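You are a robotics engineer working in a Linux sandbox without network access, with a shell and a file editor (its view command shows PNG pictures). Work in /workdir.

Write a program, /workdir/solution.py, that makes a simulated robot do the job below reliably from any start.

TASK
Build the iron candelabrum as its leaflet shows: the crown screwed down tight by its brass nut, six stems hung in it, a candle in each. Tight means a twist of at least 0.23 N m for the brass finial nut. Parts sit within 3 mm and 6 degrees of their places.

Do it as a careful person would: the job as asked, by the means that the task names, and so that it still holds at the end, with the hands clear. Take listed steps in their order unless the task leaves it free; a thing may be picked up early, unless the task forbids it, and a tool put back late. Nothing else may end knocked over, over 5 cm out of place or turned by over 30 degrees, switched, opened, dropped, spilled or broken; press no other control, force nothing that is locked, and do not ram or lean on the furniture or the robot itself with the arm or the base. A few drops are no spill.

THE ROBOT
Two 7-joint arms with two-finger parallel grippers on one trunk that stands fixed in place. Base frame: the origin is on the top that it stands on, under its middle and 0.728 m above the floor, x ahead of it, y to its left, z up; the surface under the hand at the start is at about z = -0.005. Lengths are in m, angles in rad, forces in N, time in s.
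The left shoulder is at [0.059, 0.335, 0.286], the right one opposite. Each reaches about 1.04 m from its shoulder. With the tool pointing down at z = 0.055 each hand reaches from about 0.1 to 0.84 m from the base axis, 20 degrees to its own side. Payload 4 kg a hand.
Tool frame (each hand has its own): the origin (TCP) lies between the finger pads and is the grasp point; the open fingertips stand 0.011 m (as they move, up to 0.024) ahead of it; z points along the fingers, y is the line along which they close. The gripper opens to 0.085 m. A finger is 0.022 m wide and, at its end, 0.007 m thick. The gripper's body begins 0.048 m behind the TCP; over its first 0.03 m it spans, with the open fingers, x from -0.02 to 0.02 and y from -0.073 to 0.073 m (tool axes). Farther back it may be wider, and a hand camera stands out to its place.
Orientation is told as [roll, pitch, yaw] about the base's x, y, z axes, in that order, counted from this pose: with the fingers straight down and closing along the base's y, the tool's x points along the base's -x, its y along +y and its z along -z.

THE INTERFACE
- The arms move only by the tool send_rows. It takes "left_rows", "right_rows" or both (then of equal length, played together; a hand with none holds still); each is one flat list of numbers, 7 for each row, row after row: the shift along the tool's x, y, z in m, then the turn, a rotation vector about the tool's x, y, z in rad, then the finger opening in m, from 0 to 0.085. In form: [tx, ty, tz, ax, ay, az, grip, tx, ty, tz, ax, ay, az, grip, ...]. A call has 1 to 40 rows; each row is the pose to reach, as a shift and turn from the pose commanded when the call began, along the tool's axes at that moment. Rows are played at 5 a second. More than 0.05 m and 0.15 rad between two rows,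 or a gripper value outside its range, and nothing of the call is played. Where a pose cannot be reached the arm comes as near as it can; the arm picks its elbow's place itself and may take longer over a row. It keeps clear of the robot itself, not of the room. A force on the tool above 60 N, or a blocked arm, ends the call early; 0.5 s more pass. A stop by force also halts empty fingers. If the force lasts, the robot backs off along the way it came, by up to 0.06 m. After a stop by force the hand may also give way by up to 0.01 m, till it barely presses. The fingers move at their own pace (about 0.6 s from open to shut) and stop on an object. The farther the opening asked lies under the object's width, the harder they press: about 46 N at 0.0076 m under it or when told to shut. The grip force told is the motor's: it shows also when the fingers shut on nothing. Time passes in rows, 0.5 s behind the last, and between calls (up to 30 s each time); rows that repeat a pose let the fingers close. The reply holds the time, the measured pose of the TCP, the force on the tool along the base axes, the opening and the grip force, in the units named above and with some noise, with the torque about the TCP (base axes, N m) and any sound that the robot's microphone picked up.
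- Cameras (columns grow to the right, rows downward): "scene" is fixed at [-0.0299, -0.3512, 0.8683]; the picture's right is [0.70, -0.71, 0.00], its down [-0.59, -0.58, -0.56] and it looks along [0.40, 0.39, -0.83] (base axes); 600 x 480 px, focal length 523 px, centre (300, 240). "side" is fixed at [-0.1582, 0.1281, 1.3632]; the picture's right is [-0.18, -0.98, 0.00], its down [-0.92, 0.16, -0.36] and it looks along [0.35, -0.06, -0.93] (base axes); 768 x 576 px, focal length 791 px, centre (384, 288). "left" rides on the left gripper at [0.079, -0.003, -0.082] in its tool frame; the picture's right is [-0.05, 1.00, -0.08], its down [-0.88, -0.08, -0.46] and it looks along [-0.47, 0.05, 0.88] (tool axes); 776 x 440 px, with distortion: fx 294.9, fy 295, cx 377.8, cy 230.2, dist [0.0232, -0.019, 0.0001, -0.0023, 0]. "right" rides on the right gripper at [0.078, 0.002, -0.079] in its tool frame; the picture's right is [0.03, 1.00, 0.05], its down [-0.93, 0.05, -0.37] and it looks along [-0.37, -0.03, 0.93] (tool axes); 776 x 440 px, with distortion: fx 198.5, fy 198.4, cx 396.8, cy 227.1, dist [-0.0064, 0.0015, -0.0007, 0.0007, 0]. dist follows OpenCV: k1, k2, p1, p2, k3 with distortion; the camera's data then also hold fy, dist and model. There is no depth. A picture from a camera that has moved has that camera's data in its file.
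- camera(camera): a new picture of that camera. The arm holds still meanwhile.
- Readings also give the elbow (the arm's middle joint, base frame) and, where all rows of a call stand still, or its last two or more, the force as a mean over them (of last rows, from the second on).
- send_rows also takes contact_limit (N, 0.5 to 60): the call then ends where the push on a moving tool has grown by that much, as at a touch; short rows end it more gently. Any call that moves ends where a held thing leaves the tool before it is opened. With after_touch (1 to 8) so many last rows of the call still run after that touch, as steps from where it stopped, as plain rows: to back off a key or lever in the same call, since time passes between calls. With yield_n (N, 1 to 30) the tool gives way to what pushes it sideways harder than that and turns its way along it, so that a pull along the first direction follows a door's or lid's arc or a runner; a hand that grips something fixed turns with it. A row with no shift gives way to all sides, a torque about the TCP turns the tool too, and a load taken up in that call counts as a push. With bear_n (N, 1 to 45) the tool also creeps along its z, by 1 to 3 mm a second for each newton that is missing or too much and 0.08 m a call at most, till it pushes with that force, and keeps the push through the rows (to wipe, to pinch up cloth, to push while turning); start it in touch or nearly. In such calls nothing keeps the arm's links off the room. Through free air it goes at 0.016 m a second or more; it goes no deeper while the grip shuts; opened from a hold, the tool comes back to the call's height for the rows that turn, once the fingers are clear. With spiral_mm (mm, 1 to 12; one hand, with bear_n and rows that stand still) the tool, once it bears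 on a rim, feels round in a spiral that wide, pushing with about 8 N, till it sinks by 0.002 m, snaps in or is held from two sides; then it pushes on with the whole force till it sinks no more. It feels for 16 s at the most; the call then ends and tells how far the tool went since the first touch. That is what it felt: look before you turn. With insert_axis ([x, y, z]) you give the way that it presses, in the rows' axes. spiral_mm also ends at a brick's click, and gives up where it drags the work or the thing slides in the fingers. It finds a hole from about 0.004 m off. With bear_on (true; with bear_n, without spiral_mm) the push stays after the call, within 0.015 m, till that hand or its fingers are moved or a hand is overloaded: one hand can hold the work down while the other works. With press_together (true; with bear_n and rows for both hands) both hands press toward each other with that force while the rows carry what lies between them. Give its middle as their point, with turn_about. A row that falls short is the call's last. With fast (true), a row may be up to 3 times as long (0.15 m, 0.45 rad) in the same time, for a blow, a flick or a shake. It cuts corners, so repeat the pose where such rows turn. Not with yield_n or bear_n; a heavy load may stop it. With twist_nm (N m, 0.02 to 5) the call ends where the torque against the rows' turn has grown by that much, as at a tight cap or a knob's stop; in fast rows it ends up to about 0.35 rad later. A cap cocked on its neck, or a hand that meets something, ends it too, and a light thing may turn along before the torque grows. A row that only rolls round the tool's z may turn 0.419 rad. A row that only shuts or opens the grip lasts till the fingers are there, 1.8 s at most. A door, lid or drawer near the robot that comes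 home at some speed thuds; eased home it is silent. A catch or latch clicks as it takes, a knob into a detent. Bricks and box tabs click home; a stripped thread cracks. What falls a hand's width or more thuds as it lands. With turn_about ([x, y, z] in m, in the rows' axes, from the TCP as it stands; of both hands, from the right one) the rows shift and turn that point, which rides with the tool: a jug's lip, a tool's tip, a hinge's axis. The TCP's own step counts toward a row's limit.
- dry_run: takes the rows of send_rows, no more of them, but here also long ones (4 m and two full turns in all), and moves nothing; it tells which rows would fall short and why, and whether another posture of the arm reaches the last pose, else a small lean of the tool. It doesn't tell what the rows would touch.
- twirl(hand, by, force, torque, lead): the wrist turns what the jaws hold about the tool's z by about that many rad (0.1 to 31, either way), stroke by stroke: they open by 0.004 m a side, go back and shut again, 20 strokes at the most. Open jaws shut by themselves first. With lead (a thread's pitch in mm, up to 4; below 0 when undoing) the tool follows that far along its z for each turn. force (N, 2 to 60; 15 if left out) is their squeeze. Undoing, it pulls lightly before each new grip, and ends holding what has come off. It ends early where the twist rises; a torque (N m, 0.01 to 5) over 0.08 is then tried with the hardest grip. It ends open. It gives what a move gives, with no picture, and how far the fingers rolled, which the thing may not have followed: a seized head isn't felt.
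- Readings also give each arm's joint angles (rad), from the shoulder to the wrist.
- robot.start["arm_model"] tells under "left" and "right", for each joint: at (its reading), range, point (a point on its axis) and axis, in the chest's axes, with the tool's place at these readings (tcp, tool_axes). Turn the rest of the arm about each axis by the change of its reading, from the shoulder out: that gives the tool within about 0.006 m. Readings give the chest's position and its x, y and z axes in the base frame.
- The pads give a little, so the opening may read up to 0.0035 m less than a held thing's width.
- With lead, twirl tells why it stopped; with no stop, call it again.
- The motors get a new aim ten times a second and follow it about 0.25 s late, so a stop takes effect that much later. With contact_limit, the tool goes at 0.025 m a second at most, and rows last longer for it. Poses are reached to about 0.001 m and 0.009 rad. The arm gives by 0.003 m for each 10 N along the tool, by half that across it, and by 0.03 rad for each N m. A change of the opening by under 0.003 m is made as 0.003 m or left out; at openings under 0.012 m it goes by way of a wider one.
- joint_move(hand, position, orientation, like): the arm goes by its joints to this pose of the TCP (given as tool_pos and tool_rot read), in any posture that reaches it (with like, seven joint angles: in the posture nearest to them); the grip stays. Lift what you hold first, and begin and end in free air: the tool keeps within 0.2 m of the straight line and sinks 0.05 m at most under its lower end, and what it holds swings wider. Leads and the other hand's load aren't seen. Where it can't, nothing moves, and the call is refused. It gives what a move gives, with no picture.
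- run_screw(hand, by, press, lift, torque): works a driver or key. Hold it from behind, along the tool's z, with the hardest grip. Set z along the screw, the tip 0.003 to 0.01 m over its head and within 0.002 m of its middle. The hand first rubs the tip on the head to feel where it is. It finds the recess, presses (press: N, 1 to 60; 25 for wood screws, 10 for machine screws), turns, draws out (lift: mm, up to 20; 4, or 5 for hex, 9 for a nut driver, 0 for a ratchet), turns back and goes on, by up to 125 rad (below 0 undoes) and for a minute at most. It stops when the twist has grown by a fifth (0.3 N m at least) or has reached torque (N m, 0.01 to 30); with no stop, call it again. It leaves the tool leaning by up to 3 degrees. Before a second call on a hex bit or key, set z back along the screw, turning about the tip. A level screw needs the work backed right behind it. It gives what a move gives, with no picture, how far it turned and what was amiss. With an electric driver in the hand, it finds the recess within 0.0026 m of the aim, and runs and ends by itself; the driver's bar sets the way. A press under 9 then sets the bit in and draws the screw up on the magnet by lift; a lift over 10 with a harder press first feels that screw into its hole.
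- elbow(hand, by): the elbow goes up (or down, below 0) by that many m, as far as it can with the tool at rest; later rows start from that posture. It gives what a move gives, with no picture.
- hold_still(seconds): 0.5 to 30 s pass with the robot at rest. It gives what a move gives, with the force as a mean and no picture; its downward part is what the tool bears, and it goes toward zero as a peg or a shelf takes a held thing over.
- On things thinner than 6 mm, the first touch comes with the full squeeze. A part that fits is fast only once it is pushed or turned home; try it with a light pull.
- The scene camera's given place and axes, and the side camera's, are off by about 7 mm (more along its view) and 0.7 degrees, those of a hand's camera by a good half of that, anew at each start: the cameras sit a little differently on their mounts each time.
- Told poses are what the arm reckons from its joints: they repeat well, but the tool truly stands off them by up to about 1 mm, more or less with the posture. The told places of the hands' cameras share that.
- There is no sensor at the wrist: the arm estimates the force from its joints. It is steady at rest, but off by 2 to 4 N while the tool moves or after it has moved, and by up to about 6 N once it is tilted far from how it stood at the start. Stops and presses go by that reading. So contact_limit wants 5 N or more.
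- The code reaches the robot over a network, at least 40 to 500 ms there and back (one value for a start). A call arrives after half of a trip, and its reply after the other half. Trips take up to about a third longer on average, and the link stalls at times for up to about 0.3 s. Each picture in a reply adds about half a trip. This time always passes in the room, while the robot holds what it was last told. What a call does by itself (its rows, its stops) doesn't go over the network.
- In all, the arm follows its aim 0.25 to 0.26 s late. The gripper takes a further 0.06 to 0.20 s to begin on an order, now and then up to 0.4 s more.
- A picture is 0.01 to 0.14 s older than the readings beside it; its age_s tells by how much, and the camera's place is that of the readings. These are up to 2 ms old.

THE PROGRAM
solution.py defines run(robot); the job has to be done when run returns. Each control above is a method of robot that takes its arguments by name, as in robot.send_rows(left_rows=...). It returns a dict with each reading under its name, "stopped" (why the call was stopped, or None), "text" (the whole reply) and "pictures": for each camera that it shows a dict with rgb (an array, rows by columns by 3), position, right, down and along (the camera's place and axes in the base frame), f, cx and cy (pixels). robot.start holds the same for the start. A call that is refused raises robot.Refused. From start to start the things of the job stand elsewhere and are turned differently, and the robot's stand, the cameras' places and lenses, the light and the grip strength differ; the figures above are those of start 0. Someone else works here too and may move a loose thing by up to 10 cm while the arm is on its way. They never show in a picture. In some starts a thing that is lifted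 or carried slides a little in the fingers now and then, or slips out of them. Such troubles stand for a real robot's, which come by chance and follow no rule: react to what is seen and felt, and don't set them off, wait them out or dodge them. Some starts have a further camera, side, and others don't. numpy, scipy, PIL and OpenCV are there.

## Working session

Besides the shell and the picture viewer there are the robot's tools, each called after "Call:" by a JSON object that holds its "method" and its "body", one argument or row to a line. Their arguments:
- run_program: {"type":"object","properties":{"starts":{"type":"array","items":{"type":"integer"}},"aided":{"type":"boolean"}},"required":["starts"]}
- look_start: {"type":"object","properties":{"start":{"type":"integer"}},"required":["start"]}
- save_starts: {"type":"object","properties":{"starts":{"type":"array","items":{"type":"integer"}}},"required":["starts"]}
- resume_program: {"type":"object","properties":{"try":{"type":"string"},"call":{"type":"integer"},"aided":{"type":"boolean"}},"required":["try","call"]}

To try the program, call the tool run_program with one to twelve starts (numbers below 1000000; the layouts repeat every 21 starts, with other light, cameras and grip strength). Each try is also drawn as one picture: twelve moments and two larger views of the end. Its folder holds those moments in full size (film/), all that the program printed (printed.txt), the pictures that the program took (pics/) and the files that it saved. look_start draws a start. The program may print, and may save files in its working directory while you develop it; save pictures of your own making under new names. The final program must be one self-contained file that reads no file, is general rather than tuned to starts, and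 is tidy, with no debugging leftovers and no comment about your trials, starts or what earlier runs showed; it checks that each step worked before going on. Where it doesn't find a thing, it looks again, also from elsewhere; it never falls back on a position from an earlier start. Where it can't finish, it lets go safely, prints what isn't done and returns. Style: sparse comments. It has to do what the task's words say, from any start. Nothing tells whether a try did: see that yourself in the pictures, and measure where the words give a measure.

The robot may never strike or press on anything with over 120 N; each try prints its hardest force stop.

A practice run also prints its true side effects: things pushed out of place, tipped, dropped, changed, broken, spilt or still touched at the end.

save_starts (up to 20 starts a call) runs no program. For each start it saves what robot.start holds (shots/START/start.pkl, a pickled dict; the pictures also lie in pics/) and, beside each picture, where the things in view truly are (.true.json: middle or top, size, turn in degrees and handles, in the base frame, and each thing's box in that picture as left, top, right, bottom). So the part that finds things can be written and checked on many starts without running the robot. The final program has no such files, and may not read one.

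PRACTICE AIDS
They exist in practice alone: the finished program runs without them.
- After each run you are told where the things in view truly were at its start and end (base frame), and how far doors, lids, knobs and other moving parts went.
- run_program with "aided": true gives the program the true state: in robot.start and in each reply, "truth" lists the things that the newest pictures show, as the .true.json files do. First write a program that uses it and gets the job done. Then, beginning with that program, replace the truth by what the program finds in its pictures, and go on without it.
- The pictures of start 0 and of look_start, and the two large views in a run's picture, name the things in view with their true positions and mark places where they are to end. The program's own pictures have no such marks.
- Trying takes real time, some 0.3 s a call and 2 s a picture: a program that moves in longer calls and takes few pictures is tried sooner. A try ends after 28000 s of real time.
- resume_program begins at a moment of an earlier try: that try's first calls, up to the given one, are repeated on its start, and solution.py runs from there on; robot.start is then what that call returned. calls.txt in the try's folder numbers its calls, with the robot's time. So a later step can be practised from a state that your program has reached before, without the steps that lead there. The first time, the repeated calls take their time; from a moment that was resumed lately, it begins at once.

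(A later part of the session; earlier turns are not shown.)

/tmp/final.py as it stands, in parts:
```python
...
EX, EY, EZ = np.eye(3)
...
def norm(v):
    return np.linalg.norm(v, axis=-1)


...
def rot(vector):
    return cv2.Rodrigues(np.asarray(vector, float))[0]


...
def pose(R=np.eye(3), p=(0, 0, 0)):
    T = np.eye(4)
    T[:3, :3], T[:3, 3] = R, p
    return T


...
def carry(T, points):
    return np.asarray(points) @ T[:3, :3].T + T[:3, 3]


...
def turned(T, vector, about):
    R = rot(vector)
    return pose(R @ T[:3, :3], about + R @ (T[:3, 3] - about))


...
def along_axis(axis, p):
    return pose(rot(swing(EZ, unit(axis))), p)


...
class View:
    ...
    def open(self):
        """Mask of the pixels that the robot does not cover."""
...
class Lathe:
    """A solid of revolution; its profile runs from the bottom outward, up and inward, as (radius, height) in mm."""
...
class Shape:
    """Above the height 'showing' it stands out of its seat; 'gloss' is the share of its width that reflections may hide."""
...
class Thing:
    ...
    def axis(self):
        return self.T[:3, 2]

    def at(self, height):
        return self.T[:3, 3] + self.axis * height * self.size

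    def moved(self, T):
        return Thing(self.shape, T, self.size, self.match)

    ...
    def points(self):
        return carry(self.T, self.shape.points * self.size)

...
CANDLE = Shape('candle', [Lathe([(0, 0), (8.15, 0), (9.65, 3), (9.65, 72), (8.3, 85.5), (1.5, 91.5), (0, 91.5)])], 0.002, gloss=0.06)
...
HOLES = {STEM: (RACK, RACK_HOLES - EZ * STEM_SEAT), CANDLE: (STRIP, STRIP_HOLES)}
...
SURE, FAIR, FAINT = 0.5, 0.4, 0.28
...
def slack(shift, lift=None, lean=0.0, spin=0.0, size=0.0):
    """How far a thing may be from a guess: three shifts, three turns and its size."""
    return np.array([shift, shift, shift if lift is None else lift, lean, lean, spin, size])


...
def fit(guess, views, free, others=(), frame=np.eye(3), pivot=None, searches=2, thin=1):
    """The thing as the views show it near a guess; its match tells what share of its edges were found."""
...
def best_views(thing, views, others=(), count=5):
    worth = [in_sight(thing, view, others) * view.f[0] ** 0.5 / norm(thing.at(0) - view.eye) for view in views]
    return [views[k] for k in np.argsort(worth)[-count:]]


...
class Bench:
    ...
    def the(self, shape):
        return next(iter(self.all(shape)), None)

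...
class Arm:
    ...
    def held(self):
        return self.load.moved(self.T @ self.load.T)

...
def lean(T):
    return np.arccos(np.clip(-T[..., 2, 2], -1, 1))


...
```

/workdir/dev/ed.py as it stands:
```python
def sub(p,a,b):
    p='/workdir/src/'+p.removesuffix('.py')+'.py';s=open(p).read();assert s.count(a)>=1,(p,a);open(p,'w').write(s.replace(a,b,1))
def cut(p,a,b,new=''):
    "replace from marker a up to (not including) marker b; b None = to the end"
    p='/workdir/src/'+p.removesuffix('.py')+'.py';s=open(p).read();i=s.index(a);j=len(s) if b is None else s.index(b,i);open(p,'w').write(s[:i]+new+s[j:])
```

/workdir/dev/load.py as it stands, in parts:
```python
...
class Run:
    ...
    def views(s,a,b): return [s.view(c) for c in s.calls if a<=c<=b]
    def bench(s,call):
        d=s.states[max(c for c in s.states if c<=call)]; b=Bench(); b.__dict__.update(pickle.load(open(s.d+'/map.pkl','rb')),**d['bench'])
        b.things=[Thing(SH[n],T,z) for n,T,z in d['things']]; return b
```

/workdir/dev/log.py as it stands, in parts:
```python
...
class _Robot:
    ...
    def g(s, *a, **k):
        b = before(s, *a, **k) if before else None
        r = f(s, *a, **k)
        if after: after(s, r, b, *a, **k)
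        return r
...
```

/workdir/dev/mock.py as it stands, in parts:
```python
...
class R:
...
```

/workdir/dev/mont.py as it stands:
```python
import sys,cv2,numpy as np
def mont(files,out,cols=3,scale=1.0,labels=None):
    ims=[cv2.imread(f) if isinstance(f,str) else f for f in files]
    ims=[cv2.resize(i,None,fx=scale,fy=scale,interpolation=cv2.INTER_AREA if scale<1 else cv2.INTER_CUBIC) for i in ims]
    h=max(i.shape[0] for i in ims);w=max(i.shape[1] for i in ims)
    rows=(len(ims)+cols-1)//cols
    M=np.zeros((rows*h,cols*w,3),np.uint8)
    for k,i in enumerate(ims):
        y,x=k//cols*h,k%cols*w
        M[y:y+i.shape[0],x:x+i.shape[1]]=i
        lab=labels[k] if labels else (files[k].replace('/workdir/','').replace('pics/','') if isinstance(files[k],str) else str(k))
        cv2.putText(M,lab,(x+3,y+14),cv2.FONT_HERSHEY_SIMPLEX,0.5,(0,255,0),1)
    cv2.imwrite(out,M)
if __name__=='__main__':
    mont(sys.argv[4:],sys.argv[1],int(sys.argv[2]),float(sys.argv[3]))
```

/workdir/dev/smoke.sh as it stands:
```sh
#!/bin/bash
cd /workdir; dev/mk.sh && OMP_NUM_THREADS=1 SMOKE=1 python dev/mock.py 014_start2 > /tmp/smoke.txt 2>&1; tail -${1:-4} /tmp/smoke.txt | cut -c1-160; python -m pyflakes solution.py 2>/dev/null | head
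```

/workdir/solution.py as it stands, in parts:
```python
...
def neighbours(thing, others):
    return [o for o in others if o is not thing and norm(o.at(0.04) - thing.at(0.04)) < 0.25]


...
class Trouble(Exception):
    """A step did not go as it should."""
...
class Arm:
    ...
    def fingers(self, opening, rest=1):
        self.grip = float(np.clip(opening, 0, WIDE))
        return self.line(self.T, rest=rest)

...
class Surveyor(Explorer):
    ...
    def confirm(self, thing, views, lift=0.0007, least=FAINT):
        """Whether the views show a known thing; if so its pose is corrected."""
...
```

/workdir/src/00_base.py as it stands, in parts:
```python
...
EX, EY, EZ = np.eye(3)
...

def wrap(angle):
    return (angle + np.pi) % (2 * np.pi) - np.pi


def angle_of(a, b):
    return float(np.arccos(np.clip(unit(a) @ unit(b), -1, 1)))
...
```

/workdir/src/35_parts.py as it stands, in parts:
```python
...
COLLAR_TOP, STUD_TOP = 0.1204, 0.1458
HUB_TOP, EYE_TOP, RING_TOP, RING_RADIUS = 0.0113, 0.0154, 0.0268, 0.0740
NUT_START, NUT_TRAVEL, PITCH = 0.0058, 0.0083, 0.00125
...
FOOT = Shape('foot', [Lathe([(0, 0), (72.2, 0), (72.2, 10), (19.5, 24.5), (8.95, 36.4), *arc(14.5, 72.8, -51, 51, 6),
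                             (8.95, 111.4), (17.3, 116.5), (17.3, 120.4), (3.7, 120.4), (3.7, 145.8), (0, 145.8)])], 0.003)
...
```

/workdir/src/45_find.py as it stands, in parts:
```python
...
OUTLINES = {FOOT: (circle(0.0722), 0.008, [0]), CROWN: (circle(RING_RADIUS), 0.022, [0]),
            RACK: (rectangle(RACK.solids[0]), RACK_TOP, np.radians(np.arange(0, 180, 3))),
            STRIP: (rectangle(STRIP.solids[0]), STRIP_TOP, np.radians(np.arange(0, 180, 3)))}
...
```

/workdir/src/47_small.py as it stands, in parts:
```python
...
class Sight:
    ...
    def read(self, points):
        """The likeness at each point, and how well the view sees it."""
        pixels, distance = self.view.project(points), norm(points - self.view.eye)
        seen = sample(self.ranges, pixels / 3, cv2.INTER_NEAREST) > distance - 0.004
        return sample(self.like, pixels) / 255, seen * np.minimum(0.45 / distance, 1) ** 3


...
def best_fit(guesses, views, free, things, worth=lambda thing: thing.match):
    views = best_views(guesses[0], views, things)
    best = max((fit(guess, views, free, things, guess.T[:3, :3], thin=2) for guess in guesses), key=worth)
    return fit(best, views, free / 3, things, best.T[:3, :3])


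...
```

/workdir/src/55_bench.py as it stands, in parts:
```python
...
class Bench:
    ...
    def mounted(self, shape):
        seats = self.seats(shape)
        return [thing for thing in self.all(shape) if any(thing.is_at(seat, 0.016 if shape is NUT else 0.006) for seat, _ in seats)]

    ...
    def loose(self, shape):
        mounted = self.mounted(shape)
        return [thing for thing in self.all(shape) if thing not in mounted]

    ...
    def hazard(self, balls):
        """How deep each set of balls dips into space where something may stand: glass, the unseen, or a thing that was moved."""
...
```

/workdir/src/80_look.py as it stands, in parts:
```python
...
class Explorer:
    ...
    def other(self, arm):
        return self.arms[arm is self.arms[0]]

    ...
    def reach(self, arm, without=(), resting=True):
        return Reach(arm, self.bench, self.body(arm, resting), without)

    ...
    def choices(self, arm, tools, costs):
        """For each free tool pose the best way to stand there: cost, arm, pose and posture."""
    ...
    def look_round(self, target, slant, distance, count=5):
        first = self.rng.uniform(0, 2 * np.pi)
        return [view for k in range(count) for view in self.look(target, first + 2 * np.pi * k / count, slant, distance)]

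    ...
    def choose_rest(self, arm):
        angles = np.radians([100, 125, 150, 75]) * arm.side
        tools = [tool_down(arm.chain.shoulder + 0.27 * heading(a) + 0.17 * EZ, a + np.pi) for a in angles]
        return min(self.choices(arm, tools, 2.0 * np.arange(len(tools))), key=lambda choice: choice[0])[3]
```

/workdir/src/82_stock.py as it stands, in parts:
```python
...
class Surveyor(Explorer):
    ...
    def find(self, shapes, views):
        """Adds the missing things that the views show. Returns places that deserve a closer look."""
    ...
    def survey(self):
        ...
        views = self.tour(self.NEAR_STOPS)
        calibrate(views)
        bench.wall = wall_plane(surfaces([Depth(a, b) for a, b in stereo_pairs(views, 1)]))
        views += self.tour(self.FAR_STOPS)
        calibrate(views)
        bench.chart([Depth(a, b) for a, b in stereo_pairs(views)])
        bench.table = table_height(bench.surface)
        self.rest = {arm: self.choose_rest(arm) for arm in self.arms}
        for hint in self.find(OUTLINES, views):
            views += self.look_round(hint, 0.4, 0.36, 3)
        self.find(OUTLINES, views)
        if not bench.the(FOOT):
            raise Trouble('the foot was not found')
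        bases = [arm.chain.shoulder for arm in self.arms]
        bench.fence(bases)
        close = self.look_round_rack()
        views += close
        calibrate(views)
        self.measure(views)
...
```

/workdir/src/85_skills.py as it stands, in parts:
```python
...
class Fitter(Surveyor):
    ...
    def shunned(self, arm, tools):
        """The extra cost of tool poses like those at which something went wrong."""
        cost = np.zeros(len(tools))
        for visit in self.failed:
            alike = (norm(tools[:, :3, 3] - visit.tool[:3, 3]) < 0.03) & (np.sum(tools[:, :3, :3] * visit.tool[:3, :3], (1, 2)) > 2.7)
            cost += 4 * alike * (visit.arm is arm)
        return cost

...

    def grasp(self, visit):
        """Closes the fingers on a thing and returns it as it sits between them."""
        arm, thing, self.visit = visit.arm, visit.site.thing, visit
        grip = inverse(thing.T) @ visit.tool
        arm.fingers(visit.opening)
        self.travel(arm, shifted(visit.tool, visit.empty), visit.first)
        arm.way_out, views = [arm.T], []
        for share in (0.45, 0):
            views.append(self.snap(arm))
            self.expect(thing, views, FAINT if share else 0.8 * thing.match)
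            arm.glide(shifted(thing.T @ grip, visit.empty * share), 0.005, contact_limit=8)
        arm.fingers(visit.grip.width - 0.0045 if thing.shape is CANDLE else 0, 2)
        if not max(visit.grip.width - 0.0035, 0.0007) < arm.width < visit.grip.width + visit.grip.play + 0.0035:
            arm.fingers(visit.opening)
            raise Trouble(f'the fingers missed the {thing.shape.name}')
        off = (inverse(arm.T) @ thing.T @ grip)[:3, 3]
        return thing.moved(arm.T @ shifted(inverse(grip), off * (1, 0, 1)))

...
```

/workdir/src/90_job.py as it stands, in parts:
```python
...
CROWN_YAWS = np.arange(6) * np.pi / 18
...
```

```bash
cd /workdir && python - <<'EOF'
exec(open('dev/ed.py').read())
sub('00_base.py','''def wrap(angle):
    return (angle + np.pi) % (2 * np.pi) - np.pi


''','')
sub('35_parts.py','HUB_TOP, EYE_TOP, RING_TOP, RING_RADIUS = 0.0113, 0.0154, 0.0268, 0.0740','HUB_TOP, EYE_TOP, RING_RADIUS = 0.0113, 0.0154, 0.0740')
sub('82_stock.py','''        for hint in self.find(OUTLINES, views):
            views += self.look_round(hint, 0.4, 0.36, 3)
''','''        hints = self.find(OUTLINES, views)
        if not bench.the(FOOT):
            hints += [0.33 * EX + y * EY for y in (-0.15, 0.15)]
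        for hint in hints:
            views += self.look_round(hint, 0.4, 0.36, 3)
''')
sub('80_look.py','''        return min(self.choices(arm, tools, 2.0 * np.arange(len(tools))), key=lambda choice: choice[0])[3]
''','''        choices = self.choices(arm, tools, 2.0 * np.arange(len(tools)))
        return min(choices, key=lambda choice: choice[0])[3] if choices else arm.q
''')
EOF
awk 'length>140 {print FILENAME":"FNR": "$0}' src/*.py; cat src/42_calib.py src/45_find.py src/47_small.py
```

```text
src/47_small.py:33:         ridge = cv2.morphologyEx(cv2.blur(tone[..., 0], (3, 3)), cv2.MORPH_TOPHAT, cv2.getStructuringElement(cv2.MORPH_ELLIPSE, (width, width)))
src/47_small.py:81: PROBES = {STEM: (flanks(*[(5, h) for h in range(5, 66, 12)], (26, 88), (26, 89), (13, 107)) + [((0, 5), (0, -8)), ((4, 104), (4, 122))], 0.094),
src/47_small.py:183:         yield best_fit([hole.moved(along_axis(axis, hole.at(0.0155) - 0.012 * axis)) for axis in axes], views, slack(0.0025, 0.002, 0.06), things)
src/55_bench.py:30:         return [(Thing(shape, carrier.T @ pose(p=spot * self.size), self.size), carrier) for carrier in self.mounted(below) for spot in spots]
src/72_grips.py:42:             + [grip for floor in (0.012, 0.045) for grip in round_grips(0.01 * size, floor * size, (60, 75, 90, 110, 135), 0.006, 3 - 50 * floor, False)]
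src/72_grips.py:60:     low, high = np.array([(0.002, thing.shape.points[:, 2].max()), (-1.2, 1.2), (-1.2, 1.2), (-0.45, 0.45), (-0.008, 0.008), (0.001, 0.006), (-1, 1)]).T
src/72_grips.py:172:     plain = np.array([site.cost for site, _ in stances]) + 1.2 * lean(tools) ** 2 + 2 * reach.bench.hazard(balls) + shunned(reach.arm, tools)
src/80_look.py:110:             tools = [tool_down(place, np.radians(yaw + turn) * arm.side) @ pose(rot(-EY * np.radians(pitch * share))) for turn, share in ways]
src/82_stock.py:21:             fits = [fit(thing.moved(thing.T @ pose(rot(EZ * yaw))), views, free, others) for yaw in np.arange(-5, 6) * 0.1 if found.match < SURE]
src/82_stock.py:111:         fits = [fit(thing, best_views(thing, views, bench.things, 7), slack(0.002, 0.002, 0, 0.01, 0.01), bench.things) for thing in bench.things]
src/85_skills.py:89:         across, middle = arm.T[:3, 1] * np.sign(arm.T[:3, 1] @ (self.other(arm).chain.shoulder - arm.T[:3, 3])), arm.held.points().mean(axis=0)
src/85_skills.py:93:         guesses += [(arm.held.moved(turned(arm.T, across * angle, carry(arm.T, EZ * 0.014))), 0.007) for angle in np.linspace(-1.1, 1.1, 12)]
src/85_skills.py:94:         fits = [fit(guess, views, np.array([give, 0.0007, give, 0.02, 25 * give, 0.02, 0]), self.bench.things, arm.T[:3, :3], arm.T[:3, 3], 3)
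src/90_job.py:24:         covered = sum(max(0.155 * thing.size - norm((thing.at(0) - centre)[:2]), 0) for shape in HOLES for thing in self.bench.all(shape) if thing.axis[2] > 0.9)
src/90_job.py:67:             return [site_of(seats[0].moved(pose(rot(EZ * yaw), seats[0].at(0))), bench, self.crowding(reach, foot.at(0), yaw)) for yaw in CROWN_YAWS]
src/90_job.py:140:         loose = sorted(bench.loose(shape), key=lambda thing: (thing.axis[2] < 0.9, bool(bench.socket(thing)), norm(thing.at(0) - self.foot_place)))
# ---------------------------------------------------------------- calibration

def gray(view):
    return (255 * np.sqrt(cv2.cvtColor(view.rgb, cv2.COLOR_RGB2GRAY) / 255)).astype(np.uint8)


def features(view):
    mask = cv2.erode(view.open, np.ones((15, 15), np.uint8))
    spots, looks = cv2.SIFT_create(1500, contrastThreshold=0.01).detectAndCompute(gray(view), mask)
    small = [k for k, spot in enumerate(spots) if spot.size < 12]
    if len(small) < 2:
        return np.zeros((2, 3)), np.zeros((2, 128), np.float32)
    pixels = np.array([spots[k].pt for k in small]) - 0.25
    return view.local_rays(pixels), np.sqrt(looks[small] / looks[small].sum(axis=1, keepdims=True))


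def matches(views):
    """Spots seen in two views: the numbers of both views, and the rays in each camera's frame."""
    found, rows = [features(view) for view in views], []
    for i, j in itertools.combinations(range(len(views)), 2):
        alike = found[i][1] @ found[j][1].T
        best, each = alike.argmax(axis=1), np.arange(len(alike))
        second, first = np.sqrt(2 - 2 * np.partition(alike, -2, axis=1)[:, -2:].clip(0, 1)).T
        clear = (first < 0.78 * second) & (alike.argmax(axis=0)[best] == each)
        u, v = found[i][0][clear], found[j][0][best[clear]]
        a, b = views[i], views[j]
        s, t = meet(a.eye, u @ a.T[:3, :3].T, b.eye, v @ b.T[:3, :3].T)
        here, there = carry(a.T, s[:, None] * u), carry(b.T, t[:, None] * v)
        good = (np.minimum(s, t) > 0.08) & (s < 1.2) & (norm(here - there) < 0.014 + 0.02 * s) & (here[:, 2] > -0.1)
        rows.append((np.full(good.sum(), i), np.full(good.sum(), j), u[good], v[good]))
    return [np.concatenate(column) for column in zip(*rows)]


PADS = Shape('pads', [Bar((-11, y - 3.2, -25.9), (11, y + 3.2, 11.3)) for y in (-46, 46)], 0.0015)


def pad_shift(views):
    """How far the open pads show off their place in these views of one camera, in its frame; None if unclear."""
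    mean = copy.copy(views[0])
    mean.rgb, mean.tool, mean.body = sum(view.rgb / np.float32(len(views)) for view in views), None, []
    mean.refresh()
    pads = fit(Thing(PADS, views[0].tool, 1), [mean], slack(0.0015))
    return (pads.T - views[0].tool)[:3, 3] @ mean.told[:3, :3] if pads.match > 0.45 else None


def calibrate(views):
    """Finds how the cameras truly sit, from views that were taken with open hands."""
    i, j, u, v = matches(views)
    mounts = list(dict.fromkeys(view.mount for view in views))
    which, told = [mounts.index(view.mount) for view in views], np.array([view.told for view in views])
    expected, doubt = np.zeros((len(mounts), 6)), np.tile([0.004] * 3 + [0.007] * 3, (len(mounts), 1))

    def misses(x, scale):
        fix = x.reshape(-1, 6)[which]
        R = told[:, :3, :3] @ Rotation.from_rotvec(fix[:, 3:]).as_matrix()
        eyes = told[:, :3, 3] + np.einsum('nij,nj->ni', told[:, :3, :3], fix[:, :3])
        base, p, q = eyes[j] - eyes[i], np.einsum('nij,nj->ni', R[i], u), np.einsum('nij,nj->ni', R[j], v)
        miss = 1000 * np.sum(base * np.cross(p, q), 1) / np.hypot(norm(np.cross(base, p)), norm(np.cross(base, q)))
        return np.r_[np.sign(miss) * np.sqrt(np.log1p((miss / scale) ** 2)) * scale, (x - expected.ravel()) / doubt.ravel()]

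    def adjust(scale):
        x = optimize.least_squares(misses, np.ravel([m.fix for m in mounts]), args=(scale,), x_scale=0.001, max_nfev=15).x
        for mount, fix in zip(mounts, x.reshape(-1, 6)):
            mount.fix = fix

    for scale in (10, 3, 1):
        adjust(scale)
    for k, mount in enumerate(mounts):
        shift = pad_shift([view for view in views if view.mount is mount])
        if shift is not None:
            expected[k, :3], doubt[k, :3] = mount.fix[:3] - shift, 0.0001
    adjust(1)
    for view in views:
        view.refresh()


# ---------------------------------------------------------------- finding the big things

class Grid:
    def __init__(self, low, high, step):
        self.low, self.step = np.array(low, float), step
        self.points = np.stack(np.meshgrid(*(np.arange(a, b + step / 2, step) for a, b in zip(low, high)), indexing='ij'), -1)

    def index(self, points):
        return np.moveaxis((points - self.low) / self.step, -1, 0)


def peaks(score, spacing, count):
    top = np.argwhere((score == ndimage.maximum_filter(score, spacing)) & (score > 0))
    return [tuple(at) for at in top[np.argsort(-score[tuple(top.T)])[:count]]]


def level_edges(views, grid):
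    """The edges on which the views agree at the level of a flat grid, as complex numbers with twice their angle."""
    total, count = 0, 2
    for view in views:
        pixels = view.project(grid.points[:, :, 0])
        tones = sample(view.smooth(), pixels)
        seen = cv2.erode(view.sees(pixels).astype(np.uint8), None)
        slope = (cv2.Sobel(tones, -1, 0, 1) + 1j * cv2.Sobel(tones, -1, 1, 0)) / (8 * tones.mean(axis=2, keepdims=True) + 80)
        total, count = total + seen * (slope ** 2).mean(axis=2) / ((abs(slope) ** 2).mean(axis=2) + 0.06 ** 2), count + seen
    return total / count


def circle(radius):
    normals = np.exp(2j * np.pi * np.arange(120) / 120)
    return radius * normals, normals


def rectangle(bar):
    x, y = bar.high[:2]
    sides = [(a * n + 1j * n * t, n) for a, b, n in ((x, y, 1), (y, x, 1j), (x, y, -1), (y, x, -1j)) for t in np.arange(-b, b, 0.004)]
    return np.array(sides).T


# The outline by which each is found, its height, and the turns to try.
OUTLINES = {FOOT: (circle(0.0722), 0.008, [0]), CROWN: (circle(RING_RADIUS), 0.022, [0]),
            RACK: (rectangle(RACK.solids[0]), RACK_TOP, np.radians(np.arange(0, 180, 3))),
            STRIP: (rectangle(STRIP.solids[0]), STRIP_TOP, np.radians(np.arange(0, 180, 3)))}


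def in_sight(thing, view, others=()):
    """The share of a thing that a view can show."""
    points = thing.points()[::len(thing.shape.points) // 40]
    seen = view.sees(view.project(points))
    for other in neighbours(thing, others) if seen.any() else ():
        seen &= ~other.hides(points, view.eye)
    return seen.mean()


def best_views(thing, views, others=(), count=5):
    worth = [in_sight(thing, view, others) * view.f[0] ** 0.5 / norm(thing.at(0) - view.eye) for view in views]
    return [views[k] for k in np.argsort(worth)[-count:]]


def find_big(shape, views, low, high, table, sizes):
    (outline, normals), height, yaws = OUTLINES[shape]
    level = table + height * np.mean(sizes)
    grid = Grid((*low[:2], level), (*high[:2], level), 0.003)
    spectrum = fft.fft2(ndimage.gaussian_filter(level_edges(views, grid), 0.8).astype(np.complex64))
    best, choice = np.zeros(spectrum.shape), np.zeros(spectrum.shape + (2,))
    for size, yaw in itertools.product(sizes, yaws):
        spots, template = outline * size * np.exp(1j * yaw) / grid.step, np.zeros_like(spectrum)
        np.add.at(template, (spots.real.round().astype(int), spots.imag.round().astype(int)), (normals * np.exp(1j * yaw)) ** 2)
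        score = fft.ifft2(spectrum * fft.fft2(template).conj()).real
        choice[score > best], best = (size, yaw), np.maximum(score, best)
    found = []
    for at in peaks(best, 9, 6):
        size, yaw = choice[at]
        for spin in np.radians([0, 20, 40] if shape is CROWN else [0]):
            guess = Thing(shape, pose(rot(EZ * (yaw + spin)), (*grid.points[at][0, :2], table)), size)
            free = slack(0.003, 0.0007, 0, 0.1 if shape is CROWN else 0.02, 0.015 * (len(sizes) > 1))
            found.append(fit(guess, best_views(guess, views), free, thin=2))
        if max(thing.match for thing in found) > SURE:
            break
    return max(found, key=lambda thing: thing.match, default=None)


# ---------------------------------------------------------------- finding the small things

def tones(colours):
    """Brightness, redness and yellowness on a log scale."""
    return np.log(colours + 6) @ np.array([[1 / 3, 1, 0], [1 / 3, -1, 1], [1 / 3, 0, -1]], np.float32)


def tone_of(things, views):
    colours = []
    for thing, view in itertools.product(things, views):
        pixels = view.project(thing.points()[thing.shape.points[:, 2] > thing.shape.showing][::7])
        colours.append(sample(view.rgb, pixels[view.sees(pixels)]))
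    return np.median(tones(np.vstack(colours).astype(np.float32)), axis=0)


# Each material's tone beside that of iron, how its hue goes with its brightness, and its spread.
MATERIALS = {STEM: ((-0.2, 0.04, 0.11), (0, -0.08, -0.11), (0.45, 0.06, 0.15)),
             NUT: ((0.35, 0.22, 1.0), (0, -0.19, -0.66), (0.45, 0.055, 0.24)),
             CANDLE: ((1.1, 0.06, 0.17), (0, -0.14, -0.21), (0.42, 0.04, 0.08))}


def likeness(shape, view):
    """How likely each pixel shows this shape's material rather than anything else in the view."""
    offset, slope, spread = np.array(MATERIALS[shape], np.float32)
    tone = tones(view.smooth()) - view.mount.iron - offset
    cells = np.clip((tone - tone[..., :1] * slope) / spread * 3 + 15.5, 0, 30).astype(np.int32) @ (31 ** 2, 31, 1)
    common = ndimage.gaussian_filter(np.bincount(cells[view.open > 0], minlength=31 ** 3).reshape(31, 31, 31) / cells.size, 1)
    wanted = np.exp(-0.5 * np.sum(((np.indices(common.shape) - 15) / 3) ** 2, axis=0))
    like = (wanted / (wanted + wanted.sum() * common * (0.05 if shape is CANDLE else 1) + 0.01)).ravel()[cells]
    if shape is CANDLE:
        # Wax may have the colour of the table, but shows as a bright ridge.
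        width = 2 * int(0.012 * view.f[0] / view.eye[2]) + 3
        ridge = cv2.morphologyEx(cv2.blur(tone[..., 0], (3, 3)), cv2.MORPH_TOPHAT, cv2.getStructuringElement(cv2.MORPH_ELLIPSE, (width, width)))
        like *= np.clip(ridge / 0.15 - 0.3, 0, 1)
    return (255 * like).astype(np.uint8)


class Sight:
    """Where one view shows the material of a shape, apart from the things that are known."""

    def __init__(self, shape, view, things):
        self.view, self.like = view, likeness(shape, view)
        alike = (FOOT, CROWN, STEM) if shape is STEM else (shape,)
        ranges = np.full((view.size[1] // 3 + 1, view.size[0] // 3 + 1), 9, np.float32)
        for thing in things:
            points = thing.points()
            cells = (view.project(points) / 3 + 0.5).astype(int)
            inside = ((cells >= 0) & (cells < ranges.shape[::-1])).all(axis=1)
            np.minimum.at(ranges, tuple(cells[inside, ::-1].T), norm(points[inside] - view.eye) * (thing.shape not in alike))
        self.ranges = (cv2.morphologyEx(ranges, cv2.MORPH_OPEN, np.ones((3, 3)))
                       * cv2.resize(view.open, ranges.shape[::-1], interpolation=cv2.INTER_NEAREST))

    def read(self, points):
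        """The likeness at each point, and how well the view sees it."""
        pixels, distance = self.view.project(points), norm(points - self.view.eye)
        seen = sample(self.ranges, pixels / 3, cv2.INTER_NEAREST) > distance - 0.004
        return sample(self.like, pixels) / 255, seen * np.minimum(0.45 / distance, 1) ** 3


def lumps(sights, grid, count):
    """The places at which the views agree on a small lump of their material."""
    volume = np.zeros(grid.points.shape[:3], np.float32)
    for level in range(volume.shape[2]):
        points = grid.points[:, :, level].reshape(-1, 3)
        alive, yes, weights = np.arange(len(points)), np.zeros(len(points)), np.ones(len(points))
        for sight in sights[::-1]:
            like, weight = sight.read(points[alive])
            yes[alive] += weight * like
            weights[alive] += weight
            alive = alive[weights[alive] < 3.5 + 7 * yes[alive]]
        volume[:, :, level] = (yes / weights).reshape(volume.shape[:2])
    score = ndimage.gaussian_filter(volume, 0.8) ** 2 - ndimage.uniform_filter(volume, (17, 17, 3))
    return [grid.points[at] for at in peaks(score, 7, count)]


def flanks(*spots):
    return [((0.3 * r, h), (r + 4, h)) for r, h in spots]


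# Pairs of spots just inside and just outside each shape's outline, as (radius, height) in mm, and the height of its bulk.
PROBES = {STEM: (flanks(*[(5, h) for h in range(5, 66, 12)], (26, 88), (26, 89), (13, 107)) + [((0, 5), (0, -8)), ((4, 104), (4, 122))], 0.094),
          NUT: (flanks((15, 6), (15, 15), (9, 30)) + [((4, 6), (4, -10)), ((0, 36), (0, 50))], 0.015),
          CANDLE: (flanks(*[(8, h) for h in range(8, 80, 17)]) + 2 * [((2, 10), (2, -8)), ((2, 80), (2, 97))], 0.043)}


def is_possible(thing, things, table):
    """Whether the thing rests on something and is not one of the known things."""
    points = thing.points()
    middle, lowest = points.mean(axis=0), points[:, 2].min() - table
    if lowest < -0.005 or any(other.shape is thing.shape and norm(other.points().mean(axis=0) - middle) < 0.014 for other in things):
        return False
    return lowest < 0.005 or any(spatial.cKDTree(other.points()).query(points, distance_upper_bound=0.006)[0].min() < 1
                                 for other in neighbours(thing, things))


def best_fit(guesses, views, free, things, worth=lambda thing: thing.match):
    views = best_views(guesses[0], views, things)
    best = max((fit(guess, views, free, things, guess.T[:3, :3], thin=2) for guess in guesses), key=worth)
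    return fit(best, views, free / 3, things, best.T[:3, :3])


class Search:
    """Looks for things of one shape, in any pose, beside those that the bench knows."""

    def __init__(self, shape, views, bench, rng):
        self.shape, self.views, self.bench, self.rng = shape, views, bench, rng
        self.sights = [Sight(shape, view, bench.things) for view in views]
        pairs, self.bulk = PROBES[shape]
        self.pairs, self.profile = ((spots - (0, self.bulk)) * bench.size for spots in (np.array(pairs) / 1000, shape.solids[0].profile))

    def scores(self, sights, centres, axes):
        """How well the outline at each pose parts the material from the rest."""
        radii, heights = self.pairs.T[..., None]
        total, weights = 0, 0.5 * len(self.pairs)
        for sight in sights:
            aside = unit(np.cross(axes, centres - sight.view.eye))[:, None, None] * radii
            like, weight = sight.read(centres[:, None, None] + axes[:, None, None] * heights + np.stack([aside, -aside]))
            like, weight = np.where(weight > 0, like, 0.5).mean(axis=0), weight[:, :, 0].min(axis=0)
            total, weights = total + np.sum(weight * (1.5 * like[:, 0] - 0.5 - like[:, 1]), 1), weights + weight.sum(axis=1)
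        return total / weights

    def guesses(self, sights, seed):
        """Poses for a thing at a seed. The search starts mostly from those whose lower end rests on the table."""
        rng, table, bulk = self.rng, self.bench.table, self.bulk * self.bench.size
        rise = np.clip((seed[2] - table - 0.008 + rng.normal(0, 0.006, (1000, 1))) / bulk, -0.998, 0.998)
        axes = np.vstack([rise * EZ + np.sqrt(1 - rise ** 2) * heading(rng.uniform(0, 2 * np.pi, 1000)), unit(rng.normal(size=(500, 3)))])
        centres = seed
        for shift, lean in ((0.006, 0.02), (0.006, 0.1), (0.004, 0.08), (0.002, 0.04)):
            noise = rng.normal(size=(3, *axes.shape))
            centres, axes = centres + shift * (noise[0] + 2 * axes * noise[1, :, :1] * (self.shape is CANDLE)), unit(axes + lean * noise[2])
            hover = centres[:, 2] - table + (axes[:, 2:] * self.profile[:, 1] - norm(axes[:, None, :2]) * self.profile[:, 0]).min(axis=1)
            centres[:, 2] -= hover * (hover < 0.004)
            scores = self.scores(sights, centres, axes) - 0.08 * (hover >= 0.004)
            best = []
            while len(best) < 6 and scores.max() > -1:
                best.append(scores.argmax())
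                scores[axes @ axes[best[-1]] > 0.9] = -1
            centres, axes = np.repeat(centres[best], 60, axis=0), np.repeat(axes[best], 60, axis=0)
        poses = list(zip(centres[::60], axes[::60]))
        if self.shape is CANDLE:
            poses = [(centre, way * axis) for centre, axis in poses[:3] for way in (1, -1)]
        guesses = [Thing(self.shape, along_axis(axis, centre - axis * bulk), self.bench.size) for centre, axis in poses]
        if self.shape is STEM and seed[2] > table + 0.07:
            hanging = guesses[0].moved(pose(p=seed - EZ * bulk))
            guesses.append(fit(hanging, [sight.view for sight in sights], slack(0.008, 0.006), self.bench.things, searches=3, thin=2))
        return guesses

    def finds(self, low, high, count=10):
        """The best fit at each place that shows the material, likeliest place first."""
        bench = self.bench
        for seed in lumps(self.sights, Grid((*low[:2], bench.table + 0.006), (*high[:2], bench.table + 0.19), 0.006), count):
            sights = sorted(self.sights, key=lambda sight: -sight.read(seed + 0.02 * BALL_SKIN)[1].mean() / norm(seed - sight.view.eye))[:7]

            def worth(thing):
                colour = self.scores(sights, thing.at(self.bulk)[None], thing.axis[None])[0]
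                return (thing.match + COLOUR_SAYS[self.shape] * (colour - 0.55)) * is_possible(thing, bench.things, bench.table)

            thing = best_fit(self.guesses(sights, seed), self.views, slack(0.003, 0.004, 0.09), bench.things, worth)
            thing.match = worth(thing)
            yield thing


# How much the colour counts beside the edges.
COLOUR_SAYS = {STEM: 0, NUT: 0.6, CANDLE: 0.6}


def in_places(places, views, things):
    """The best fit at each of these holes or seats."""
    for place in places:
        others = things + [other for other in places if other is not place]
        if place.shape is CROWN:
            guesses = [place.moved(place.T @ pose(rot(EZ * yaw))) for yaw in np.arange(6) * np.pi / 18]
            yield best_fit(guesses, views, slack(0.0012, 0.001, 0, 0.06), others)
        elif place.shape is NUT:
            yield best_fit([place.moved(shifted(place.T, EZ * up)) for up in (0, -0.005, -0.009)], views, slack(0.0012, 0.002), others)
        else:
            yield fit(place, best_views(place, views, others), slack(0.0012, 0.0008, 0.02), others)


def leaning(holes, views, things):
    axes = unit([EZ + slope * heading(2 * np.pi * k / n) for slope, n in ((0.17, 6), (0.36, 12)) for k in range(n)])
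    for hole in holes:
        yield best_fit([hole.moved(along_axis(axis, hole.at(0.0155) - 0.012 * axis)) for axis in axes], views, slack(0.0025, 0.002, 0.06), things)
```

```bash
cd /workdir && python - <<'EOF'
exec(open('dev/ed.py').read())
sub('47_small.py','''        ridge = cv2.morphologyEx(cv2.blur(tone[..., 0], (3, 3)), cv2.MORPH_TOPHAT, cv2.getStructuringElement(cv2.MORPH_ELLIPSE, (width, width)))
''','''        disc = cv2.getStructuringElement(cv2.MORPH_ELLIPSE, (width, width))
        ridge = cv2.morphologyEx(cv2.blur(tone[..., 0], (3, 3)), cv2.MORPH_TOPHAT, disc)
''')
sub('47_small.py','(26, 89), (13, 107)) + [((0, 5)','(26, 89), (13, 107))\n                 + [((0, 5)')
sub('47_small.py','''        yield best_fit([hole.moved(along_axis(axis, hole.at(0.0155) - 0.012 * axis)) for axis in axes], views, slack(0.0025, 0.002, 0.06), things)
''','''        guesses = [hole.moved(along_axis(axis, hole.at(0.0155) - 0.012 * axis)) for axis in axes]
        yield best_fit(guesses, views, slack(0.0025, 0.002, 0.06), things)
''')
sub('55_bench.py','self.size), carrier) for carrier in self.mounted(below)','self.size), carrier)\n                for carrier in self.mounted(below)')
sub('72_grips.py','for floor in (0.012, 0.045) for grip in','for floor in (0.012, 0.045)\n               for grip in')
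sub('72_grips.py','''    low, high = np.array([(0.002, thing.shape.points[:, 2].max()), ''','''    length = thing.shape.points[:, 2].max()
    low, high = np.array([(0.002, length), ''')
sub('72_grips.py','''    plain = np.array([site.cost for site, _ in stances]) + 1.2 * lean(tools) ** 2 + 2 * reach.bench.hazard(balls) + shunned(reach.arm, tools)
''','''    plain = 1.2 * lean(tools) ** 2 + 2 * reach.bench.hazard(balls) + shunned(reach.arm, tools) + [site.cost for site, _ in stances]
''')
sub('80_look.py','(pitch * share))) for turn, share in ways]','(pitch * share)))\n                     for turn, share in ways]')
sub('82_stock.py','''            fits = [fit(thing.moved(thing.T @ pose(rot(EZ * yaw))), views, free, others) for yaw in np.arange(-5, 6) * 0.1 if found.match < SURE]
''','''            yaws = np.arange(-5, 6) * 0.1 if found.match < SURE else ()
            fits = [fit(thing.moved(thing.T @ pose(rot(EZ * yaw))), views, free, others) for yaw in yaws]
''')
sub('82_stock.py','''        bench = self.bench
        fits = [fit(thing, best_views(thing, views, bench.things, 7), slack(0.002, 0.002, 0, 0.01, 0.01), bench.things) for thing in bench.things]
''','''        bench, free = self.bench, slack(0.002, 0.002, 0, 0.01, 0.01)
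        fits = [fit(thing, best_views(thing, views, bench.things, 7), free, bench.things) for thing in bench.things]
''')
sub('85_skills.py','''        across, middle = arm.T[:3, 1] * np.sign(arm.T[:3, 1] @ (self.other(arm).chain.shoulder - arm.T[:3, 3])), arm.held.points().mean(axis=0)
''','''        R, tcp, middle = arm.T[:3, :3], arm.T[:3, 3], arm.held.points().mean(axis=0)
        across = R[:, 1] * np.sign(R[:, 1] @ (self.other(arm).chain.shoulder - tcp))
''')
sub('85_skills.py','turned(arm.T, across * angle, carry(arm.T, EZ * 0.014))), 0.007) for angle in','turned(arm.T, across * turn, tcp + 0.014 * R[:, 2])), 0.007) for turn in')
sub('85_skills.py','self.bench.things, arm.T[:3, :3], arm.T[:3, 3], 3)','self.bench.things, R, tcp, 3)')
sub('90_job.py','[:2]), 0) for shape in HOLES','[:2]), 0)\n                      for shape in HOLES')
sub('90_job.py','foot.at(0), yaw)) for yaw in CROWN_YAWS]','foot.at(0), yaw))\n                    for yaw in CROWN_YAWS]')
sub('90_job.py','loose = sorted(bench.loose(shape), key=','loose = sorted(bench.loose(shape),\n                       key=')
EOF
awk 'length>140 {print FILENAME":"FNR}' src/*.py; cat dev/t_drop.sh | head -20; dev/smoke.sh 2
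```

```text
#!/bin/bash
cd /workdir; one() { c=$(grep "STEP.*\[1, 1, 5, 0\]" runs/$1/printed.txt | head -1 | cut -d' ' -f4); echo "$1 $c $(OMP_NUM_THREADS=1 PRE="$(cat dev/pre_drop.py)" python dev/mock.py $1 $c 2>&1 | tail -3)"; }; export -f one
printf '%s\n' "$@" | xargs -P2 -I{} bash -c 'one {}'
STEP at call 467 t0 cpu43 [1, 1, 6, 6]
UNDONE [] t1511 cpu43
```

```bash
cd /workdir && grep -n "FOUND" -A1 runs/027_start21/printed.txt | grep "candle \[" | cut -c1-100; grep -n "^STEP" runs/027_start21/printed.txt | cut -c1-60 | head -20; cat > /tmp/a.py <<'EOF'
exec(open('/workdir/dev/load.py').read())
R=Run('027_start21')
OLD=Shape('candle',[Lathe([(0, 0), (9.65, 0), (9.65, 83), (1.2, 91.5), (0, 91.5)])],.002,gloss=.06)
for c in sorted(R.states):
    b=R.bench(c); V=R.views(c-45,c)[-5:]
    for t in b.loose(CANDLE):
        if t.axis[2]<.99 and V:
            o=[x for x in b.things if x is not t]
            print(c,np.round(t.axis[2],2),*['%.2f'%fit(Thing(S,t.T,t.size),V,slack(.001,.0015,.03),o,t.T[:3,:3]).match for S in (OLD,CANDLE)],
              'flipped',*['%.2f'%fit(Thing(S,along_axis(-t.axis,t.at(.089)),t.size),V,slack(.001,.003,.03),o,t.T[:3,:3]).match for S in (OLD,CANDLE)])
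EOF
python /tmp/a.py
```

```text
108-     candle [310.0 -267.9 1.0] t0.6 m0.56 
132-     candle [315.4 -289.3 26.5] t0.4 m0.48 
421-     candle [350.2 -249.9 -2.7] t0.2 m0.43 missing [] hints []
134:STEP at call 358 t970 cpu31 [1, 1, 6, 0]
168:STEP at call 384 t1032 cpu32 [1, 1, 6, 1]
194:STEP at call 404 t1069 cpu33 [1, 1, 6, 2]
222:STEP at call 426 t1115 cpu35 [1, 1, 6, 3]
252:STEP at call 450 t1157 cpu36 [1, 1, 6, 4]
282:STEP at call 472 t1196 cpu40 [1, 1, 6, 4]
317:STEP at call 498 t1249 cpu44 [1, 1, 6, 4]
350:STEP at call 524 t1301 cpu47 [1, 1, 6, 5]
422:STEP at call 580 t1442 cpu89 [1, 1, 6, 5]
458:STEP at call 610 t1513 cpu90 [1, 1, 6, 6]
486:STEP at call 627 t1542 cpu93 [1, 1, 6, 6]
358 0.92 0.68 0.73 flipped 0.70 0.72
358 0.33 0.76 0.80 flipped 0.72 0.74
358 0.41 0.50 0.48 flipped 0.47 0.47
384 0.92 0.66 0.72 flipped 0.68 0.71
384 0.33 0.78 0.85 flipped 0.70 0.74
384 0.41 0.00 0.00 flipped 0.00 0.00
404 0.92 0.62 0.70 flipped 0.64 0.70
404 0.33 0.70 0.76 flipped 0.64 0.69
404 0.41 0.00 0.00 flipped 0.00 0.00
426 0.33 0.79 0.82 flipped 0.71 0.76
426 0.41 0.00 0.00 flipped 0.00 0.00
450 0.33 0.78 0.84 flipped 0.75 0.77
450 0.41 0.00 0.00 flipped 0.00 0.00
472 0.33 0.80 0.84 flipped 0.75 0.79
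472 0.41 0.50 0.48 flipped 0.47 0.45
498 0.33 0.75 0.79 flipped 0.70 0.73
498 0.41 0.38 0.38 flipped 0.39 0.37
524 0.41 0.00 0.00 flipped 0.00 0.00
```

```bash
cd /workdir && cat > /tmp/a.py <<'EOF'
exec(open('/workdir/dev/load.py').read())
WICK=Shape('candle',[Lathe([(0, 0), (8.15, 0), (9.65, 3), (9.65, 72), (8.3, 85.5), (1.5, 91.5), (0, 91.5)])],.001,gloss=.06)
for name in ['021_start12','029_start33','027_start21']:
    R=Run(name); S=sorted(R.states)
    def both(t,V,b):
        o=[x for x in b.things if x is not t]
        return ' '.join('%.2f'%fit(g,V,slack(.001,.003,.03),o,g.T[:3,:3]).match for g in (t,t.moved(along_axis(-t.axis,t.at(.089)))))
    b=R.bench(S[0])
    for t in b.loose(CANDLE):
        if t.axis[2]<.9: print(name,'survey',both(t,best_views(t,R.views(0,S[0])[-30:],b.things),b))
    for c,d in zip(S,S[1:]):
        b=R.bench(c); V=R.views(c+1,d)[:2]
        for t in b.loose(CANDLE):
            if t.axis[2]<.9 and V and norm(V[-1].tool[:3,3]-t.at(.05))<.1: print(name,c,'close',both(t,V[:1],b),'|',both(t,V,b))
EOF
python /tmp/a.py; python - <<'EOF'
import json,glob
for f in sorted(glob.glob('/workdir/shots/*/pics/*scene*.true.json')):
    d=json.load(open(f)); d=d if isinstance(d,list) else d.get('things',d)
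    L=[x for x in d if 'dinner' in x['name'] and x.get('tilt',0)>20]
    if L: print(f.split('/')[3],len(L))
EOF
```

```text
029_start33 survey 0.75 0.70
029_start33 448 close 0.75 0.69 | 0.78 0.71
027_start21 survey 0.22 0.21
027_start21 survey 0.53 0.51
027_start21 450 close 0.77 0.75 | 0.76 0.76
027_start21 472 close 0.79 0.72 | 0.82 0.72
027_start21 498 close 0.78 0.73 | 0.81 0.75
12 1
17 1
```

```bash
cd /workdir && python - <<'EOF'
exec(open('dev/ed.py').read())
f='85_skills.py'
sub(f,'''    def grasp(self, visit):
''','''    def check_ends(self, candle, views):
        """The ends of a lying candle are best told apart from close by."""
        guesses = candle, candle.moved(along_axis(-candle.axis, candle.at(0.089)))
        same, flipped = (fit(guess, views, slack(0.001, 0.003, 0.03), neighbours(candle, self.bench.things), guess.T[:3, :3])
                         for guess in guesses)
        if flipped.match > same.match + 0.025:
            candle.T = flipped.T
            raise Trouble('the candle lies the other way round')

    def grasp(self, visit):
''')
sub(f,'''        arm.fingers(visit.grip.width - 0.0045 if''','''        if thing.shape is CANDLE and not visit.site.carrier:
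            self.check_ends(thing, views)
        arm.fingers(visit.grip.width - 0.0045 if''')
EOF
cat > /tmp/b.py <<'EOF'
exec(open('/workdir/dev/load.py').read())
for name,c,d in (('029_start33',448,470),('027_start21',472,498),('027_start21',498,524),('027_start21',450,472)):
    R=Run(name); F=Fitter.__new__(Fitter); F.bench=b=R.bench(c); V=R.views(c+1,d)[:2]
    t=min(b.loose(CANDLE),key=lambda t:norm(V[-1].tool[:3,3]-t.at(.05))); a=t.axis
    for flip in (0,1):
        if flip: t.T=along_axis(-t.axis,t.at(.089)); F.arms=[]; F.confirm(t,V)
        try: F.check_ends(t,V); print(flip,'kept',end=' ')
        except Trouble as e: print(flip,e,round(t.axis@a,2),end=' ')
    print()
EOF
python /tmp/b.py; dev/smoke.sh 1; cat src/*.py > solution.py; python -c "import solution"; tail -5 solution.py; wc solution.py; md5sum solution.py
```

```text
0 kept 1 the candle lies the other way round 1.0 
0 kept 1 the candle lies the other way round 1.0 
0 kept 1 the candle lies the other way round 1.0 
0 kept 1 kept 
UNDONE [] t1511 cpu43

def run(robot):
    builder = Builder(robot)
    builder.build()
    print('Not done: ' + '; '.join(builder.undone()) if builder.undone() else 'The candelabrum is built.')
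  2499  15232 124600 solution.py
e11e4e4b6f8e812f95596424d7fc6679  solution.py
```

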